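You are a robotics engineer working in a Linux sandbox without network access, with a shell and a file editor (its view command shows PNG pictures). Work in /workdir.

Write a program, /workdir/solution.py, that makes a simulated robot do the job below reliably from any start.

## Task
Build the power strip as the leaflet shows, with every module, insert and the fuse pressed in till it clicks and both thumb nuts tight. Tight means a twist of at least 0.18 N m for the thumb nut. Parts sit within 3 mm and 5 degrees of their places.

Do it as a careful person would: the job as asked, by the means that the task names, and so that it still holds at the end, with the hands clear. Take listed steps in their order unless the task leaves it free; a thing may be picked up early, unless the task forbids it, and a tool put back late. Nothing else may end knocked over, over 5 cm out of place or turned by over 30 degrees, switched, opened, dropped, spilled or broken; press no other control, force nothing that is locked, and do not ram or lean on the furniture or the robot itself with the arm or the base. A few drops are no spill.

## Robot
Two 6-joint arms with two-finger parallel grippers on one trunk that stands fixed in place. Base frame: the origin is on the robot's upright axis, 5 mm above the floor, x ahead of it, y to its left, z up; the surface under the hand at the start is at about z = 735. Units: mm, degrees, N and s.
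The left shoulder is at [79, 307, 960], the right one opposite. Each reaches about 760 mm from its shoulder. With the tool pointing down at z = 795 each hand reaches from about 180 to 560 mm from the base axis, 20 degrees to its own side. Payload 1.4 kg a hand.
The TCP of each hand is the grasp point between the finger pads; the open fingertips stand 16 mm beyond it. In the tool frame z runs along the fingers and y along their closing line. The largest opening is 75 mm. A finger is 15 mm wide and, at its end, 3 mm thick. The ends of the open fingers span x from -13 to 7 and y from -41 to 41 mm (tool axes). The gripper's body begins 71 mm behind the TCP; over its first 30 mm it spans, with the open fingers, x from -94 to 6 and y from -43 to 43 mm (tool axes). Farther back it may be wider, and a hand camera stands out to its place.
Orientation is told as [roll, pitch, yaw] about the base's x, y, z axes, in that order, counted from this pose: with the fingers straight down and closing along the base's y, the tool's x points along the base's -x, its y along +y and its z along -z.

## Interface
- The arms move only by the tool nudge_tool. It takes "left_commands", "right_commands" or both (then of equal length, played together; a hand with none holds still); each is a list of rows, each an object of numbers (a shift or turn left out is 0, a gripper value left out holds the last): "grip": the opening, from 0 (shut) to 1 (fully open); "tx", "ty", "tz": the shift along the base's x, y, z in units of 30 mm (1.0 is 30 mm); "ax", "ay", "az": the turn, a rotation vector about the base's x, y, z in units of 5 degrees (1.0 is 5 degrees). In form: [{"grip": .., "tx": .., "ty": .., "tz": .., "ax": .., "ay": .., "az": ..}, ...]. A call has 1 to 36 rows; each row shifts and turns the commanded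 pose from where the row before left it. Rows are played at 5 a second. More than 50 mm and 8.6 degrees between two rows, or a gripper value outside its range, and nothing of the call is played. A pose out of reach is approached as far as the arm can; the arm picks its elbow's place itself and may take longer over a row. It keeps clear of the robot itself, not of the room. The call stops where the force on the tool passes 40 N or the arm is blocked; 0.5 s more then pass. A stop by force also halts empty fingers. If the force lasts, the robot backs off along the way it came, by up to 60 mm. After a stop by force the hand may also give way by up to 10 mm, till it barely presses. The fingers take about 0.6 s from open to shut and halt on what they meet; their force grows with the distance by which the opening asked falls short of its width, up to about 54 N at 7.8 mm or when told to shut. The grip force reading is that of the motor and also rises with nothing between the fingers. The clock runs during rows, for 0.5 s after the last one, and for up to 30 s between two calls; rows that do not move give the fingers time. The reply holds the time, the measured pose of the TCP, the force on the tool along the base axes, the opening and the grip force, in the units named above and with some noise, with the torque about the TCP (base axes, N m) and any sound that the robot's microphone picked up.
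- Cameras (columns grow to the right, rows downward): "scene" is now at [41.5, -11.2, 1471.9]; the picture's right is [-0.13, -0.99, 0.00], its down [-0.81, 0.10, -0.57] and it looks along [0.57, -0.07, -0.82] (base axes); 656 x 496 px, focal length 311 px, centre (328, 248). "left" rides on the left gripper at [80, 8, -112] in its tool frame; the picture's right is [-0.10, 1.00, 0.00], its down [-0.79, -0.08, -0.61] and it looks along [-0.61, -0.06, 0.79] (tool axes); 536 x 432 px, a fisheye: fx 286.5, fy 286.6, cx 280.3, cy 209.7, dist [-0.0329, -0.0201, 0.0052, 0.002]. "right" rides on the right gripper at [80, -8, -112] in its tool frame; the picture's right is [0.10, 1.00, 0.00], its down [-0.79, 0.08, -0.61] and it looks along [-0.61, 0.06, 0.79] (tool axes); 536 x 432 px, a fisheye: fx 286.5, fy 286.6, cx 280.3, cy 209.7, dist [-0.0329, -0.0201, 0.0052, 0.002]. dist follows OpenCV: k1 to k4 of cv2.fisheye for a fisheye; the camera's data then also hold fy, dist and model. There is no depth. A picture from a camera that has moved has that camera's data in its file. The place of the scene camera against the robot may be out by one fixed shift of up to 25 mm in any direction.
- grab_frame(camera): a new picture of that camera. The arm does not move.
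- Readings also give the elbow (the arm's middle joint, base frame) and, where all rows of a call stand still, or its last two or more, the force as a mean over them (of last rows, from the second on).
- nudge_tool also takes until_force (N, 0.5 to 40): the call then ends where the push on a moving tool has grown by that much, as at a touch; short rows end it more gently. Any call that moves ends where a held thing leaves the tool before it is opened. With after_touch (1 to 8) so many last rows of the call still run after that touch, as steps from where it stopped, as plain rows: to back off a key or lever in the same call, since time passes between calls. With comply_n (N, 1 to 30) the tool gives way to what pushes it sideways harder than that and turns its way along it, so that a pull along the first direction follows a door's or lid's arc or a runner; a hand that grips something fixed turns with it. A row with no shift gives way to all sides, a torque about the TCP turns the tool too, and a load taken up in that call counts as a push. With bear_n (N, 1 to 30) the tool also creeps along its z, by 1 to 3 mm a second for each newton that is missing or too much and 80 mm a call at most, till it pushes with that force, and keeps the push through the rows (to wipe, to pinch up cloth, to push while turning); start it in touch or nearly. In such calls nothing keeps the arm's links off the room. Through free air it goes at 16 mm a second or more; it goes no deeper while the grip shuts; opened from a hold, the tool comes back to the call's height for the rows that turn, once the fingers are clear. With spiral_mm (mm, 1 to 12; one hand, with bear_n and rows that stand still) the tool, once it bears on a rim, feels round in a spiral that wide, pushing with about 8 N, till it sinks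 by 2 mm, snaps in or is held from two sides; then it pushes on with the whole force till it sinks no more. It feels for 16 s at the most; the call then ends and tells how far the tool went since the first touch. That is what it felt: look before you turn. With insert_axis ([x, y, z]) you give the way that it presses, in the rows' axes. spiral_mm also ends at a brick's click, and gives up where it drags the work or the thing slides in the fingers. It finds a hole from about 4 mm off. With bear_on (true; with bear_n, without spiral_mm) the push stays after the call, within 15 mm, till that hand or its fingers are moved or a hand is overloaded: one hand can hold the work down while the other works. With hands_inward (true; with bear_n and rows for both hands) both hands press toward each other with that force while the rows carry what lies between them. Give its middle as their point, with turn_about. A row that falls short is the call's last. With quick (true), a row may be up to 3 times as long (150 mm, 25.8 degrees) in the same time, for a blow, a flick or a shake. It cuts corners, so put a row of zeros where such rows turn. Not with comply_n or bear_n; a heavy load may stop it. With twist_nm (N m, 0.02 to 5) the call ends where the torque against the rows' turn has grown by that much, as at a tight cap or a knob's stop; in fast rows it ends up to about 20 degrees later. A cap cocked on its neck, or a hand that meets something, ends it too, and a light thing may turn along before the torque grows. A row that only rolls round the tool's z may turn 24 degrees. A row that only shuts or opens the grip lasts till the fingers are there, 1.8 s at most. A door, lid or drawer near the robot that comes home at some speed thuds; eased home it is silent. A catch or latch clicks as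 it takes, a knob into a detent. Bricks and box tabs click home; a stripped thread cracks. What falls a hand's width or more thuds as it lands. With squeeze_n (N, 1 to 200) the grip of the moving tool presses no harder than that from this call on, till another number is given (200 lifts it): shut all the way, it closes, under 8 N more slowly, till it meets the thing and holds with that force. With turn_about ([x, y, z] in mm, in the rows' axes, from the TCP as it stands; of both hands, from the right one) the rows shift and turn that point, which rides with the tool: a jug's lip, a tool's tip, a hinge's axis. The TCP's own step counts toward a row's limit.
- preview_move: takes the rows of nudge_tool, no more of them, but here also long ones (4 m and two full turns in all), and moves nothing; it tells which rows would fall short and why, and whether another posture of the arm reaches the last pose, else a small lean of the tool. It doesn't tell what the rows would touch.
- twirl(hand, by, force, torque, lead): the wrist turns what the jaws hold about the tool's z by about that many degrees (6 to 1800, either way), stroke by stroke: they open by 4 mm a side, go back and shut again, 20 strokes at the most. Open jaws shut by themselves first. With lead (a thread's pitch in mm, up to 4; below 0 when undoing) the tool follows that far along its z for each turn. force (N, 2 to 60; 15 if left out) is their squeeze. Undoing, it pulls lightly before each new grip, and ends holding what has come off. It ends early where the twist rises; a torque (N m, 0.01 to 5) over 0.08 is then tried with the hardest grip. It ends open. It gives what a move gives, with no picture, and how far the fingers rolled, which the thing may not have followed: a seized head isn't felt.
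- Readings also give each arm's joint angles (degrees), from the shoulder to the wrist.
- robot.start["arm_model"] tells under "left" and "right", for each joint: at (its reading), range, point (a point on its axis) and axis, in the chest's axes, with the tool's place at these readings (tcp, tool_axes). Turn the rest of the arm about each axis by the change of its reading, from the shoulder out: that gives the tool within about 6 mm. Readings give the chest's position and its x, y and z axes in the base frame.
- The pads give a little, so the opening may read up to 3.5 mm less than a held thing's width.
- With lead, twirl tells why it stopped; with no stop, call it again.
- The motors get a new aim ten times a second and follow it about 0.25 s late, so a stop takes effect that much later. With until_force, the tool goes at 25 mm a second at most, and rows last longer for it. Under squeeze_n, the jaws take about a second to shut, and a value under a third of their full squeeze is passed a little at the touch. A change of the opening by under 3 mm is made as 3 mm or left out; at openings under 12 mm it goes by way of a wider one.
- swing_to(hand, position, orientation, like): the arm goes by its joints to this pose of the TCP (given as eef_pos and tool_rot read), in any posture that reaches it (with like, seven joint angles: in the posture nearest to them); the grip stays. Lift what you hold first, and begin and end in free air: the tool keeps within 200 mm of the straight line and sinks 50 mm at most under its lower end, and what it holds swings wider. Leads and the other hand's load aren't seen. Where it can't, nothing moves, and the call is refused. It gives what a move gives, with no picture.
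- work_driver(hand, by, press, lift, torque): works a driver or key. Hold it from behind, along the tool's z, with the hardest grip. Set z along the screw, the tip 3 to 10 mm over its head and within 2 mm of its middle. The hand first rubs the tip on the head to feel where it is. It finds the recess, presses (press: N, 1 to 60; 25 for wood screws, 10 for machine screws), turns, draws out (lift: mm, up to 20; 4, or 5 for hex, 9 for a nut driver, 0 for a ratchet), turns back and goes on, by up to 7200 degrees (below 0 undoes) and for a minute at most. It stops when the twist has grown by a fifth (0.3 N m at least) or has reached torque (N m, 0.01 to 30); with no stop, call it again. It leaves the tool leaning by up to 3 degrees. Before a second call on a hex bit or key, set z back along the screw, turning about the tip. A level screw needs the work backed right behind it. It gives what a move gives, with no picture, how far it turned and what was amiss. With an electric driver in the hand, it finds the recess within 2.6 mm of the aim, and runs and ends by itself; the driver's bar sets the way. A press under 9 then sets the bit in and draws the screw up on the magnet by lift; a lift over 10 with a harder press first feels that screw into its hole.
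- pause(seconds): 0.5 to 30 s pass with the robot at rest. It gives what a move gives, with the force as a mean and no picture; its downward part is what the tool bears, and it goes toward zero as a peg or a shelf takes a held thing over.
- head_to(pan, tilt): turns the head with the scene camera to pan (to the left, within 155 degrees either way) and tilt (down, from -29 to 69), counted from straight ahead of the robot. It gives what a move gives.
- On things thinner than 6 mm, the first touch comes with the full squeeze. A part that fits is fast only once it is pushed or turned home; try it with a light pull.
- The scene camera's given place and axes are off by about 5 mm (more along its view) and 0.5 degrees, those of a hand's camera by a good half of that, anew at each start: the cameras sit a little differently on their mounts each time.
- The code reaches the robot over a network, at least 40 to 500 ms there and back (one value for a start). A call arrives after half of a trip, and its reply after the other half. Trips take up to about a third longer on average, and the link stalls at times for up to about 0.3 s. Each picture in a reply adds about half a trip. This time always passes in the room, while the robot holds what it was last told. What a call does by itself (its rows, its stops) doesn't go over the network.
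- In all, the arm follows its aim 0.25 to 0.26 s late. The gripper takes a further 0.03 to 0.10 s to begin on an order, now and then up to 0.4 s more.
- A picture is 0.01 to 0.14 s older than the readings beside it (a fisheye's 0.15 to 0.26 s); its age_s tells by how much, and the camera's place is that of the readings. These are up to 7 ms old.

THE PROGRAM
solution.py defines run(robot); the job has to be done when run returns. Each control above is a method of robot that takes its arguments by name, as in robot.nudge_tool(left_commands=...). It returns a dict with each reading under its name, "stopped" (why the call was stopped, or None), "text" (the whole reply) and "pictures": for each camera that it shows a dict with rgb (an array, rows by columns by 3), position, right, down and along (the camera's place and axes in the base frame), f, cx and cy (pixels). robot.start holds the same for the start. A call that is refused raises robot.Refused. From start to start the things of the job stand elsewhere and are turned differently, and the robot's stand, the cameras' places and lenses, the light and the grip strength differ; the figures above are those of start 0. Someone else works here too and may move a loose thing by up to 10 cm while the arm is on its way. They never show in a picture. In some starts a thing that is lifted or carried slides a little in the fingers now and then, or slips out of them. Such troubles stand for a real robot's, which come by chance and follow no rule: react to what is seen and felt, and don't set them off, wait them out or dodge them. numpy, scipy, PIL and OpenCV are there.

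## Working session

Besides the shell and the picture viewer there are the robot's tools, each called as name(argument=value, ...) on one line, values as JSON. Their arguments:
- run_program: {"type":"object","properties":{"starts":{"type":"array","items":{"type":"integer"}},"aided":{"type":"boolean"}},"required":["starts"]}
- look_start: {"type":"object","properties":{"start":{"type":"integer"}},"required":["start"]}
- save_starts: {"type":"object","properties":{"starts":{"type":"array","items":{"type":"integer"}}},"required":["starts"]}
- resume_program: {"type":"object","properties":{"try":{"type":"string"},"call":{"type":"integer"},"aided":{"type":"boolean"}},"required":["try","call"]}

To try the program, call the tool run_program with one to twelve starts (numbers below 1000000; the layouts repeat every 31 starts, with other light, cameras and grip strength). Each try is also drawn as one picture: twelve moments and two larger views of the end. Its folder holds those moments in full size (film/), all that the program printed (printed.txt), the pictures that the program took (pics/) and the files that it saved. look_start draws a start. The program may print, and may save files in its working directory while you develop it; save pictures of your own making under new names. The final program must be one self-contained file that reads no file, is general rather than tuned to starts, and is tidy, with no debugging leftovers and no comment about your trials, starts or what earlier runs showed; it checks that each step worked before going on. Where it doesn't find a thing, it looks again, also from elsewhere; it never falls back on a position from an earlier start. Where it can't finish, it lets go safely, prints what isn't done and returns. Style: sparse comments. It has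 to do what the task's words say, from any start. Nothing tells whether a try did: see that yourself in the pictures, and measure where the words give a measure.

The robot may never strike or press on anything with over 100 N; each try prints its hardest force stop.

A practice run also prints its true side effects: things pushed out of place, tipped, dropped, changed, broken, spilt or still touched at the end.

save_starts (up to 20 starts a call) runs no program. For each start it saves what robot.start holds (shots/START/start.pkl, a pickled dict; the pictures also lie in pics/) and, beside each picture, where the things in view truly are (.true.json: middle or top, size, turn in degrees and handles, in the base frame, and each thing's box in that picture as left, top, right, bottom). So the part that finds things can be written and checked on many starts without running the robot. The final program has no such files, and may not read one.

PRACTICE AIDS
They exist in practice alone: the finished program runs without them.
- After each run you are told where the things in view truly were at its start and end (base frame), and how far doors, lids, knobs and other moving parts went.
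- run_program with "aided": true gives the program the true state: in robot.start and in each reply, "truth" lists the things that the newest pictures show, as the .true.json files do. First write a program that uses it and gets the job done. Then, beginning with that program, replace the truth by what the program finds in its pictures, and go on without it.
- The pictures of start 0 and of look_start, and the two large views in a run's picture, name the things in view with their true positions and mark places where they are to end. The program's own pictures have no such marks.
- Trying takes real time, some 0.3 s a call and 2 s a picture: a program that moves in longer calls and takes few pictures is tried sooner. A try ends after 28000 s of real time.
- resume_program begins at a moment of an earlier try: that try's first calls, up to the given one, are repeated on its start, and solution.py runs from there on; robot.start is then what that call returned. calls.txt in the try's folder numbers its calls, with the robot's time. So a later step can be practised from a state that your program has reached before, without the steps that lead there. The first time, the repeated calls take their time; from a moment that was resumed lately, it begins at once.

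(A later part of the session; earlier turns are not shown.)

View /tmp/a.png

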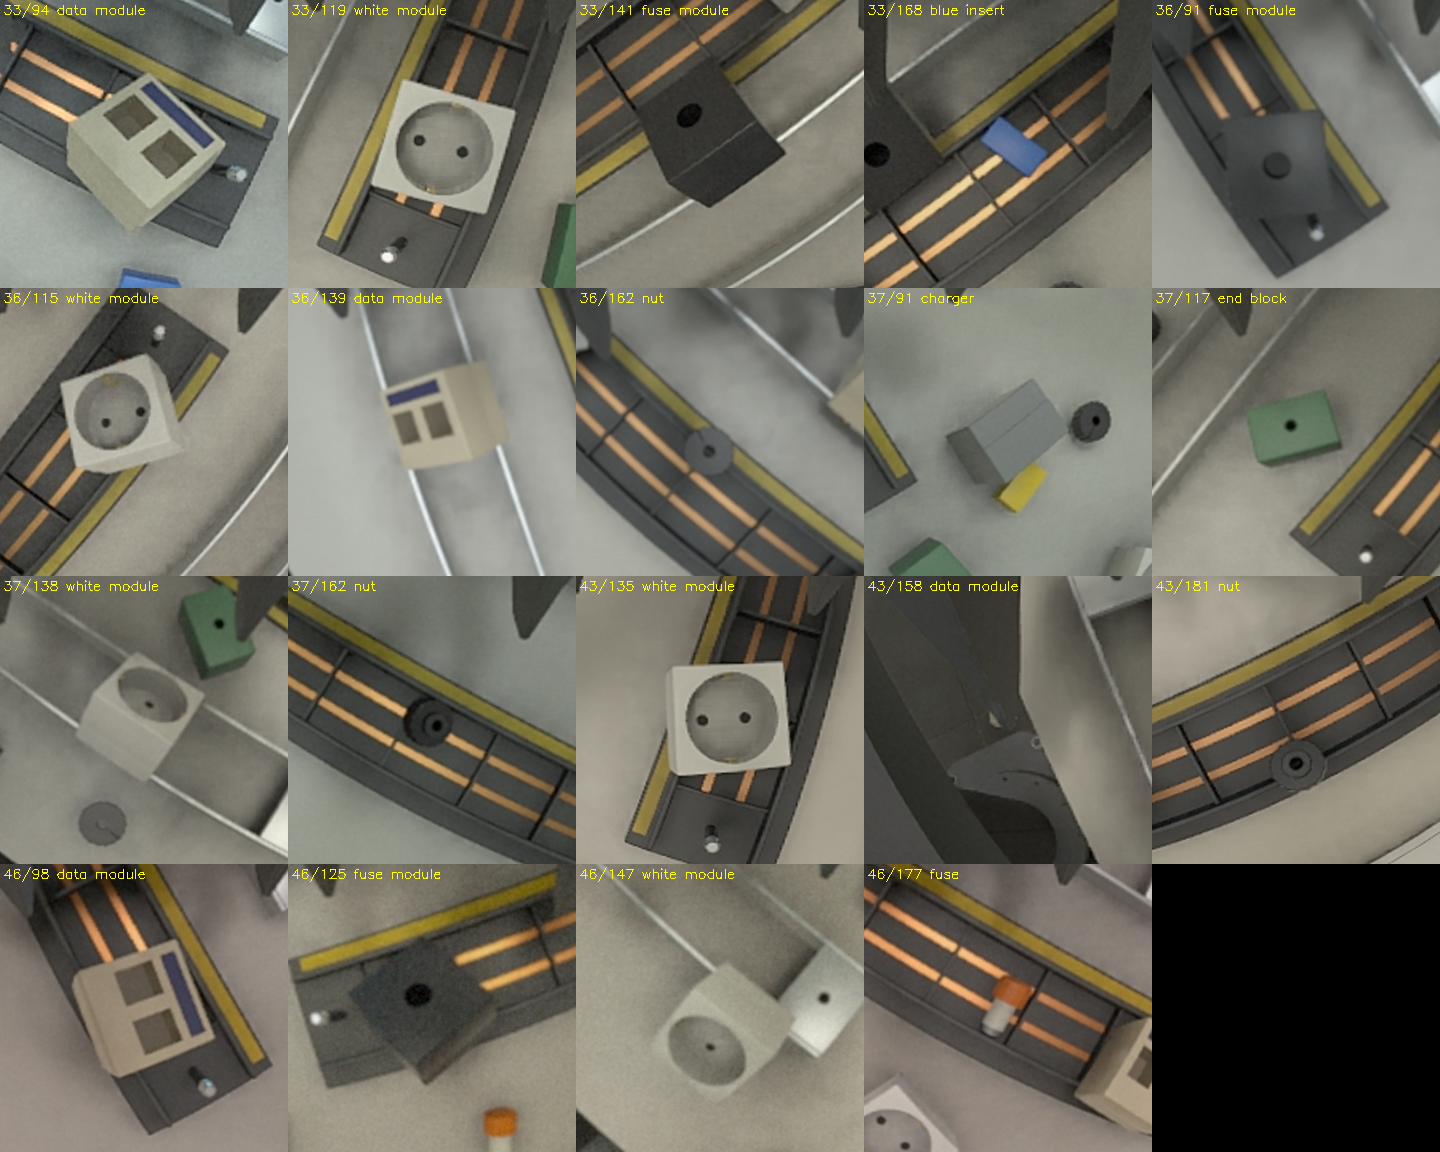

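```bash
cd /workdir && wc -l src/*.py && cat src/k_job.py
```

```text
    86 src/a_geom.py
   144 src/b_shapes.py
   110 src/c_parts.py
   235 src/d_vision.py
   142 src/e_arm.py
   231 src/f_belief.py
   159 src/g_find.py
   227 src/h_plan.py
   147 src/i_rig.py
   175 src/j_scout.py
   501 src/k_job.py
  2157 total
# ---------------------------------------------------------------- handling

ROUGH, FINE = np.array([1.2, 1.2, 1.3, 2, 2, 2]), np.array([0.5, 0.5, 1.5, 1, 1, 0.8])


class Handling(Scout):
    """Takes parts up, puts them down and regrasps them."""

    def planner(self, *without):
        return Planner(self.belief, self.arms, self.relief(*without))

    def look(self, arm, *parts):
        """Takes a picture and learns from the channel and these parts; gives the fit of each."""
        view = self.picture(arm)
        return [self.belief.anchor(view, self.channel)] + [self.belief.verify(view, part) for part in parts]

    def face_channel(self, arm, *parts):
        if not self.look(arm, *parts)[0].good:
            raise Trouble("the channel isn't where it should be")

    def rise(self, arm, height=HOVER, **options):
        self.glide(arm, raised(self.tool(arm), height), rest=4, **options)

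    def approach(self, part, arm, hold, gap):
        """Hovers over a tool pose that is given in a loose part's frame; gives that pose after a fresh look."""
        planned = self.belief.pose(part) @ hold
        self.banned.append((arm, planned))
        self.travel(arm, raised(planned, HOVER), gap=gap, rest=4)
        self.confirm(self.picture(arm), part)
        tool = self.belief.pose(part) @ hold
        if np.abs(offset(planned, tool)).max() > 12:
            self.banned.pop()
            raise Trouble(f"the {part.kind} lies otherwise than planned")
        return tool

    def take(self, part, move):
        arm, belief = move.arm, self.belief
        tool = self.approach(part, arm, move.grasp, move.width + SPARE)
        self.glide(arm, raised(tool, 20))
        self.settle(arm, tool, ROUGH, shift(0, 0, 12), 3)
        arm.play(gap=0, rest=4)
        if abs(arm.gap + 0.65 - move.width) > 2 + move.skew / 2:
            raise Trouble(f"the fingers missed the {part.kind}")
        tool, ideal = self.tool(arm), inv(move.grasp)
        error = offset(np.eye(4), inv(tool) @ belief.pose(part) @ move.grasp) * [1, 0, 1, 0, 1, 0]
        belief.put(part, arm, tool @ moved(np.eye(4), error) @ ideal, np.array([0.7, 0.3, 0.7, 0.6, 1.2, 0.6]) * (1 + move.skew / 3))
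        if not self.lift(part, HOVER + 15):
            raise Trouble(f"the {part.kind} is stuck in the channel")

    def lift(self, part, height):
        """Raises a held part and gives whether it has come free. If the channel comes up with it, it is left there."""
        arm, tool = part.carrier, self.tool(part.carrier)
        if (np.abs(inv(self.belief.pose(self.channel)) @ self.belief.pose(part))[:2, 3] < [190, 10]).all():
            self.rise(arm, 25)
            if arm.force[2] < -5.5 or arm.force[2] < -3 and not self.look(arm)[0].good:
                self.glide(arm, tool)
                self.let_go(part, 7, self.channel)
                return False
        self.glide(arm, raised(tool, height), rest=4)
        return True

    def carry(self, part, pose, tolerances, back=UP):
        arm, tool = part.carrier, pose @ inv(part.local)
        self.glide(arm, shift(20 * back) @ tool)
        self.settle(arm, tool, tolerances, part.local, 2, back)

    def let_go(self, part, spare, onto=None):
        arm = part.carrier
        arm.relax()
        self.belief.put(part, onto, self.belief.pose(part), [1, 1, 1.5, 1.5, 1.5, 2])
        arm.play(gap=arm.gap + spare, rest=3)
        self.rise(arm)

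    def put_down(self, part, pose):
        arm = part.carrier
        self.travel(arm, raised(pose, HOVER) @ inv(part.local), rest=4)
        self.look(arm, part)
        self.carry(part, raised(pose, 5), ROUGH * [3, 3, 2, 1, 1, 1])
        self.glide(arm, raised(pose, -2) @ inv(part.local), 2)
        self.let_go(part, SPARE)
        self.belief.put(part, None, shift(*self.belief.pose(part)[:2, 3] - pose[:2, 3], 0) @ pose, LYING)
        self.confirm(self.picture(arm), part)

    def fetch(self, kind, goals, force):
        """Gets a part of this kind into a hand, held so that it can go to a goal; gives the part and that goal."""
        for _ in range(8):
            loose = [part for part in self.known(kind) if not part.carrier] or [self.seek(kind, [])]
            self.inspect(loose[0])
            plans = [(self.planner(part).first_move(part, goals, force, self.banned), part) for part in loose]
            move, part = min(plans, key=lambda plan: plan[0].cost)
            doubtful = self.clutter(self.belief.pose(part)[:3, 3], extent(kind).max() / 2 + 28)
            if move.cost < np.inf:
                self.take(part, move)
                if move.final:
                    return part, move.target
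                self.put_down(part, move.target)
            elif doubtful.any():    # that may well be the part itself or its shadow
                self.ground[doubtful] = Relief.VOID
            else:
                self.draw_near(part)
        raise Trouble(f"the {kind} can't be turned the right way")

    def easiest(self, planner, tools, width, force, extra):
        """The cost, arm and tool pose of the best of some tool poses."""
        costs = np.array([planner.effort(arm, tools, width, force) for arm in self.arms]) + extra
        for arm, tool in self.banned:
            costs[self.arms.index(arm)] += 2 * alike(tools, tool)
        return costs.min(), self.arms[costs.min(1).argmin()], tools[costs.min(0).argmin()]

    def fingertips(self, planner, point, force):
        """The best way to set shut fingertips on a point."""
        leans = [turn(1, tilt) @ DOWN @ turn(2, roll) for tilt in range(0, 76, 8) for roll in (0, 90, 180, 270)]
        tools = (shift(point) @ YAWS[:, None] @ leans).reshape(-1, 4, 4)
        lowest = np.clip(-40 * tools[:, 2, :2], [-6, -2.5], [7, 2.5])
        tools = tools @ shift(-np.c_[lowest, np.full(len(tools), 16)])
        return self.easiest(planner, tools, -SPARE, force, 4 * (1 + tools[:, 2, 2]))

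    def draw_channel(self):
        """Pulls the channel nearer by a stud if its bays lie at the edge of reach; gives whether it has."""
        belief, channel = self.belief, self.channel
        riders = [part for part in belief.parts if part.carrier is channel]
        stud, pull = self.planner(channel, *riders).best_pull(belief.pose(channel))
        holds = (shift(stud, 0, 34) @ YAWS[:, None] @ turn(1, range(-64, 65, 8)) @ DOWN @ shift(0, 0, -9)).reshape(-1, 4, 4)
        cost, arm, tool = self.easiest(self.planner(), belief.pose(channel) @ holds, 16, 0, 0)
        if not pull or cost == np.inf:
            return False
        hold = inv(belief.pose(channel)) @ tool
        self.banned.append((arm, tool))
        self.travel(arm, raised(tool, HOVER), gap=32, rest=4)
        self.face_channel(arm)
        start = belief.pose(channel)
        self.glide(arm, raised(start @ hold, 20))
        self.settle(arm, start @ hold, 2 * ROUGH, shift(0, 0, 12), 2)
        arm.play(gap=0, rest=4)
        if not 3 < arm.gap < 8:
            raise Trouble("the fingers missed the stud")
        tool, way = self.tool(arm), unit((swung(start, stud, pull) - start)[:3, 3])
        for lead in range(10, pull + 50, 10):
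            self.bear(arm, [shift(lead * way) @ tool], 12 * UP, way)
            come = (self.tool(arm) - tool)[:3, 3] @ way
            if come > pull - 5:
                break
        belief.put(channel, None, swung(start, stud, come), 2 * LYING)
        arm.relax()
        arm.play(gap=32, rest=3)
        self.rise(arm)
        self.face_channel(arm)
        return True

    def draw_near(self, part):
        """Slides a part that can't be grasped into easier reach, with shut fingertips over its far edge or on its top."""
        belief, relief = self.belief, self.relief(part)
        middle, steps = middle_of(part.kind, belief.scale, belief.pose(part)), np.arange(0, 81, 10)[:, None]

        def worth(way):
            cells, end = relief.cell(middle + steps[2:] * way * 1.3), middle + steps[-1] * way
            brink = relief.maps[cells][-1, 0] - belief.table
            return min(relief.room[cells].min(), 40) - np.hypot(end[0] - 400, abs(end[1]) - 220) / 2 - 50 * (Relief.VOID <= brink < 0)

        way = max(YAWS[:, :3, 0], key=worth)
        corners = apply(belief.pose(part), belief.body(part).corners()) - middle
        top, planner = middle + corners[:, 2].max() * UP, self.planner(part)
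        hooking = self.fingertips(planner, top + ((corners @ way).min() - 8) * way - 7 * UP, 0)
        dragging = self.fingertips(planner, top + 4 * UP, 0)
        (cost, arm, tool), force = (hooking, 0) if hooking[0] < dragging[0] + 5 else (dragging, 4)
        if cost == np.inf:
            raise Trouble(f"no hand can reach the {part.kind}")
        tool = self.approach(part, arm, inv(belief.pose(part)) @ tool, 30)
        self.glide(arm, raised(tool, 16), gap=0)
        self.settle(arm, tool, 2 * ROUGH, shift(0, 0, 16), 2)
        self.lose(part)
        self.traces[part.kind] += 60 * way
        for tools in ([tool], shift(steps * way) @ tool):
            self.bear(arm, tools, 16 * UP, -force * UP)
        arm.relax()
        self.rise(arm)

    def recover(self):
        """Gets the hands empty and clear after a trouble."""
        for arm in set(self.arms) - self.parked:
< truncated lines 234-265 >
... float
    rim: float          # where the part first meets a rim
    inside: float       # where it has surely entered
    drops: tuple        # where the fingers may leave it
    push: float         # the force with which it is put in
    slant: float = 0.0  # it comes in at this slant along the channel, to keep off its neighbour
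    part: Part = None
    done: bool = False
    twists: tuple = ()  # what the twist read while a nut ran freely
    turns: float = 0.0
    snug: bool = False


def leaflet_steps():
    return ([Seat(kind, (bay - 2.5) * BAY, FLOOR, WALL_TOP - FLOOR, 6, (0,), 10, 0.27 * (bay > 0)) for bay, kind in enumerate(MODULES)]
            + [Seat("end block", side * STUD_X, FLOOR, STUD_TOP - FLOOR, 7, (0, 24), 3) for side in (-1, 1)]
            + [Seat("fuse", -2.5 * BAY, FLOOR + 16, 20, 15, (9,), 5)]
            + [Seat(kind, 2.5 * BAY + side * POCKET_X, FLOOR + 20, 16, 11, (6,), 5)
               for kind, side in (("blue insert", -1), ("yellow insert", 1))]
            + [Seat("cover", 0, 20.5, 22.6, 8, (0,), 5)]
            + [Seat("nut", side * STUD_X, 41.2, 14.4, 10.5, (6,), 4) for side in (-1, 1)])


class Assembly(Handling):
    """Carries out the leaflet's steps."""

    def __init__(self, robot):
        super().__init__(robot)
        self.seats = leaflet_steps()

    def build(self):
        self.survey()
        for seat in self.seats:
            self.persist(self.install, seat)
        self.persist(self.tighten, self.seats[-2])   # drawing down the second nut can ease the first

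    def withdraw(self):
        """Ends with both hands empty and out of the way."""
        for attempt in range(3):
            with contextlib.suppress(Trouble):
                if attempt or not all(seat.done for seat in self.seats):
                    self.recover()
                for arm in self.arms:
                    self.park(arm)
                return

    def persist(self, step, seat, attempts=12):
        self.banned, seat.done = [], False
        self.listen()
        for left in reversed(range(attempts)):
            try:
                if left < attempts - 1:
                    self.recover()
                step(seat)
                seat.done = True
                return
            except Trouble as trouble:
                print(f"{seat.kind}: {trouble}")
                if not left:
                    raise

    def install(self, seat):
        if not self.occupant(seat):
            if seat.kind in MODULES and self.draw_channel():
                self.draw_channel()
            self.insert(seat)
        seat.part = self.occupant(seat)
        if not seat.turns:
            self.admit(seat)
        if seat.kind == "nut":
            self.tighten(seat)
        elif (seat.kind in MODULES or self.hosts(seat)) and not self.clicked():
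            self.poke(seat)

    def occupant(self, seat):
        """The part that has been left on the channel for a seat, if any."""
        taken = [other.part for other in self.seats if other is not seat]
        return next((part for part in self.known(seat.kind) if part.carrier is self.channel and part not in taken), None)

    def hosts(self, seat):
        """The seats of the module that a fuse or an insert goes into: one or none."""
        return [other for other in self.seats[:6] if other.z < seat.z and abs(other.x - seat.x) < BAY / 3]

    def home(self, seat, like=None):
        """The pose of a part that is home in its seat, turned the way that is most like another pose."""
        base, place = self.channel, np.array([seat.x, 0, seat.z])
        for host in self.hosts(seat):
            base, place = host.part, place - [host.x, 0, host.z]
        poses = self.belief.pose(base) @ shift(place * self.belief.scale) @ twins(seat.kind)
        return poses[0 if like is None else (poses[:, :3, 0] @ like[:3, 0]).argmax()]

    def height(self, part, goal):
        return self.belief.pose(part)[2, 3] - goal[2, 3]

    def sideways(self, seat):
        return self.belief.pose(self.channel)[:3, 0] * seat.slant

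    def over(self, seat, goal, height):
        """The pose of a part that is so high on its way in."""
        return shift(self.sideways(seat) * max(height - seat.rim, 0)) @ raised(goal, height)

    def lower(self, seat, part, goal, depth):
        """Goes down, from the rim on in short steps, till the held part is stopped or is less than so high."""
        heights = np.arange(seat.rim * self.belief.scale + 17, depth - 11, -4)
        aims = self.run_up(part.carrier, [self.over(seat, goal, height) @ inv(part.local) for height in heights])
        for leg, height in zip(np.split(aims, range(10, len(aims), 2)), heights[6::2]):
            part.carrier.play(leg)
            if not depth < self.height(part, goal) < height + 4:
                break

    def press(self, part, goal, force, wiggle=WIGGLE[:1]):
        tools = raised(goal, self.height(part, goal)) @ turn(2, 3 * wiggle[:, 2]) @ inv(part.local)
        self.bear(part.carrier, tools, part.local[:3, 3], force * (0.45 * wiggle[:, :2] @ goal[:3, :2].T - UP))

    def press_home(self, part, goal, forces):
        """Presses harder and harder till there is a click; gives whether there was one."""
        with contextlib.suppress(Trouble):
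            for force in forces:
                if self.clicked() or norm(part.carrier.force) > forces[-1]:
                    break
                self.press(part, goal, force)
            part.carrier.relax()
        return self.clicked()

    def aim_at(self, seat, arm, *parts):
        """Looks at a seat from where the hand is, and at these parts."""
        self.face_channel(arm, *(host.part for host in self.hosts(seat)), *parts)

    def insert(self, seat):
        """Fetches a part and leaves it in its seat; a module is pressed home while it is held."""
        scale, module = self.belief.scale, seat in self.seats[:6]
        goals = [(raised(self.home(seat), drop * scale), 8 * rank) for rank, drop in enumerate(seat.drops)]
        part, target = self.fetch(seat.kind, goals, MOST_FORCE if module else seat.push)
        arm, rim, drop = part.carrier, seat.rim * scale, target[2, 3] - self.home(seat)[2, 3]
        self.travel(arm, self.over(seat, self.home(seat, target), rim + 50) @ inv(part.local), rest=4)
        self.aim_at(seat, arm, part)
        self.listen()
        for effort in range(4):
            self.carry(part, self.over(seat, self.home(seat, target), rim + 22), FINE, UP + self.sideways(seat))
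            self.aim_at(seat, arm, part)
            goal = self.home(seat, target)
            if self.enter(seat, part, goal, max(seat.inside * scale, drop + 3), effort):
                if module:
                    self.press_home(part, goal, np.arange(13, MOST_FORCE + 1, 3))
                elif self.height(part, goal) > drop + 4:
                    self.press(part, goal, 3)
                if not module or self.clicked() or self.height(part, goal) < 2.5 + 2 * effort:
                    return self.let_go(part, 7, self.channel)
                if not self.lift(part, rim + 15):
                    return
        raise Trouble(f"the {seat.kind} doesn't find its way in")

    def enter(self, seat, part, goal, inside, effort):
        """Pecks round the goal, with more effort wider and harder, till the held part sinks to the height that counts as inside.

        The spots spread most along the line of sight, as that is where the camera errs."""
        arm, belief = part.carrier, self.belief
        sight = turn(2, bearing((goal - self.tool(arm) @ belief.mounts[arm])[:3, 3]))[:3, :3] * [1.6, 0.75, 0]
        wiggle = WIGGLE if seat.kind in ("end block", "cover", "nut") else WIGGLE[:1]
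        for peck in range(6 + 3 * effort):
            spot = shift(sight @ turn(2, 137.5 * peck + 90 * effort)[:3, 0] * (0.4 + 0.1 * effort) * np.sqrt(peck)) @ goal
            self.lower(seat, part, spot, inside)
            height, before = self.height(part, goal), np.inf
            self.correct(arm, shift(offset(belief.pose(part), self.over(seat, spot, height))[:3]) @ self.tool(arm))
            while inside < height < before - 2.5 and not self.clicked():
                self.press(part, spot, seat.push * (1 + effort / 5), wiggle)
                height, before = self.height(part, goal), height
            if height <= inside and norm((belief.pose(part) - goal)[:2, 3]) < 6 or self.clicked():
                return True
            arm.relax()
            self.glide(arm, self.over(seat, goal, max(height, seat.rim) + 10) @ inv(part.local))
        return False

    def gauge(self, seat, view):
        """How high a part stands over its seat, as far as a view shows it there."""
        belief, part = self.belief, seat.part
        belief.anchor(view, self.channel)
        goal, others = self.home(seat, belief.pose(part)), belief.bodies(part)
        heights = np.arange(0, seat.inside + 9, 2.5)
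        fits = [refine(view, belief.body(part).at(raised(goal, height)), stiffness(SEATED), others, (3, 2)) for height in heights]
        belief.put(part, self.channel, raised(goal, heights[np.argmax([fit.merit for fit in fits])]), SEATED)
        return self.height(part, goal) if belief.measure(view, part, 0.55).good else np.inf

    def admit(self, seat):
        """Makes sure that a part has clicked or is seen far enough in its seat; if not, it counts as loose again."""
        belief, part, proud = self.belief, seat.part, 3 if seat.kind in ("end block", "cover") else seat.inside + 1
        height, tried = 0 if self.clicked() else np.inf, []
        for arm in set(self.arms) - self.parked if height else ():
            height, tried = self.gauge(seat, self.picture(arm)), [self.tool(arm)]
        while height > proud and len(tried) < 3:
            top = apply(self.home(seat), [extent(seat.kind) * [0.4, 0, 1]])
            height = self.gauge(seat, self.peer(top, 200, tried, directions=YAWS[:, :3, :3] @ unit([1, 0, -1.3])))
        if height > proud:
            self.unseat(seat)
            raise Trouble(f"the {seat.kind} doesn't sit in its place")
        belief.put(part, self.channel, raised(self.home(seat, belief.pose(part)), height * (height > 3)), SEATED)

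    def unseat(self, seat):
        self.belief.put(seat.part, None, self.belief.pose(seat.part), [2, 2, 3, 3, 3, 3])
        seat.part = None

    def poke(self, seat):
        """Presses a part home with shut fingertips. A module that doesn't click even so has to come out again."""
        top = apply(self.home(seat), extent(seat.kind)[2] * self.belief.scale * UP)
        cost, arm, tool = self.fingertips(self.planner(seat.part), top, MOST_FORCE)
        if cost == np.inf:
            raise Trouble(f"no hand can press the {seat.kind}")
        self.banned.append((arm, tool))
        tips = Part(seat.kind, inv(tool) @ self.home(seat), arm)
        self.travel(arm, raised(tool, HOVER), gap=30, rest=4)
        self.aim_at(seat, arm)
        arm.play(gap=0, rest=2)
        self.lower(seat, tips, self.home(seat), -5)
        if not self.press_home(tips, self.home(seat), np.arange(7, MOST_FORCE + 4, 3)):
            if seat.kind in MODULES:
                self.unseat(seat)
            raise Trouble(f"the {seat.kind} doesn't click")
        self.admit(seat)
        self.rise(arm)

    def stroke(self, seat):
        """The arm and the tool poses, from a nut's seat, of the best clockwise stroke that a hand can give it."""
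        planner, width = self.planner(seat.part), extent("nut")[0] * self.belief.scale
        best = 0, None, ()
        for arm, tilt in itertools.product(self.arms, range(-56, 37, 8)):
            arc = shift(11 * UP) @ turn(2, np.arange(540, 0, -7.5)) @ turn(1, tilt) @ DOWN @ shift(0, 0, BITE - 16)
            worth = 1 / (3 + planner.effort(arm, self.home(seat) @ arc, width - 6))
            runs, count = ndimage.label(worth > 0.55 * worth.max())
            for run in range(1, count + 1):
                best = max(best, (worth[runs == run].sum(), arm, arc[runs == run]), key=lambda way: way[0])
        if len(best[2]) < 4:
            raise Trouble("no hand can turn the nut")
        return best[1:]

    def tighten(self, seat):
        """Runs a nut down with a grip so light that it slips at the end, then twists it tight with a hard one."""
        belief, (arm, arc) = self.belief, self.stroke(seat)
        opening, turns = extent("nut")[0] * belief.scale + 11, (len(arc) - 1) * 7.5 / 360
        self.travel(arm, raised(self.home(seat) @ arc[0], HOVER), gap=opening, rest=4)
        self.aim_at(seat, arm)
        self.glide(arm, raised(self.home(seat) @ arc[0], 20))
        for count in range(int(12 / turns)):
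            tools = self.home(seat) @ arc
            self.settle(arm, tools[0], ROUGH * 1.5, shift(0, 0, 12), 2)
            path = np.array([belief.joints(arm, tool) for tool in tools])
            tight = self.wring(seat, arm, path) if seat.snug or seat.turns > 9 else self.spin(seat, arm, path)
            seat.turns += turns
            arm.relax()
            arm.play(gap=opening, rest=1, squeeze_n=200)
            belief.put(seat.part, self.channel, raised(self.home(seat), max(0, 6 - seat.turns)), SEATED)
            if tight:
                return self.rise(arm)
            arm.follow(path[norm(path - arm.q, axis=1).argmin()::-1], rest=1)
            if count % 3 == 2:
                self.aim_at(seat, arm)
        seat.turns, seat.twists, seat.snug = 0, (), False
        raise Trouble("the nut doesn't get tight")

    def spin(self, seat, arm, path):
        """Gives a nut a whole stroke with a light grip, and notes if it resists or slips. It isn't tight after that."""
        arm.play(gap=0, rest=1, squeeze_n=22)
        seat.snug = bool(seat.twists)
        with contextlib.suppress(Trouble):
            arm.follow(path + strain(arm.side, path, 12 * UP, -3 * UP) * (seat.turns < 1.2))
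            seat.snug = len(seat.twists) > 2 and arm.twist > np.median(seat.twists) + 0.1
            seat.twists += (arm.twist,) * (len(seat.twists) < 7)
        return False

    def wring(self, seat, arm, path):
        """Turns a nut on in small steps with a hard grip; gives whether it has got tight."""
        arm.play(gap=0, rest=3)
        twists, lead = [np.median(seat.twists or 0.08)], drag(arm.side, path[0]) * np.sign(path[1] - path[0])
        for aim in np.linspace(path[:-1], path[1:], 3, axis=1)[:, 1:].reshape(-1, 6):
            arm.play([aim + lead], rest=1)
            twists.append(arm.twist)
            seat.snug = np.mean(twists[-2:]) > twists[0] + NUT_TWIST
            if seat.snug:
                break
        return seat.snug


def run(robot):
    job = Assembly(robot)
    try:
        job.build()
    except Trouble as trouble:
        print(f"Giving up: {trouble}")
    job.withdraw()
    undone = [seat.kind for seat in job.seats if not seat.done]
    print("Not done: " + ", ".join(undone) if undone else "The power strip is built.")
```

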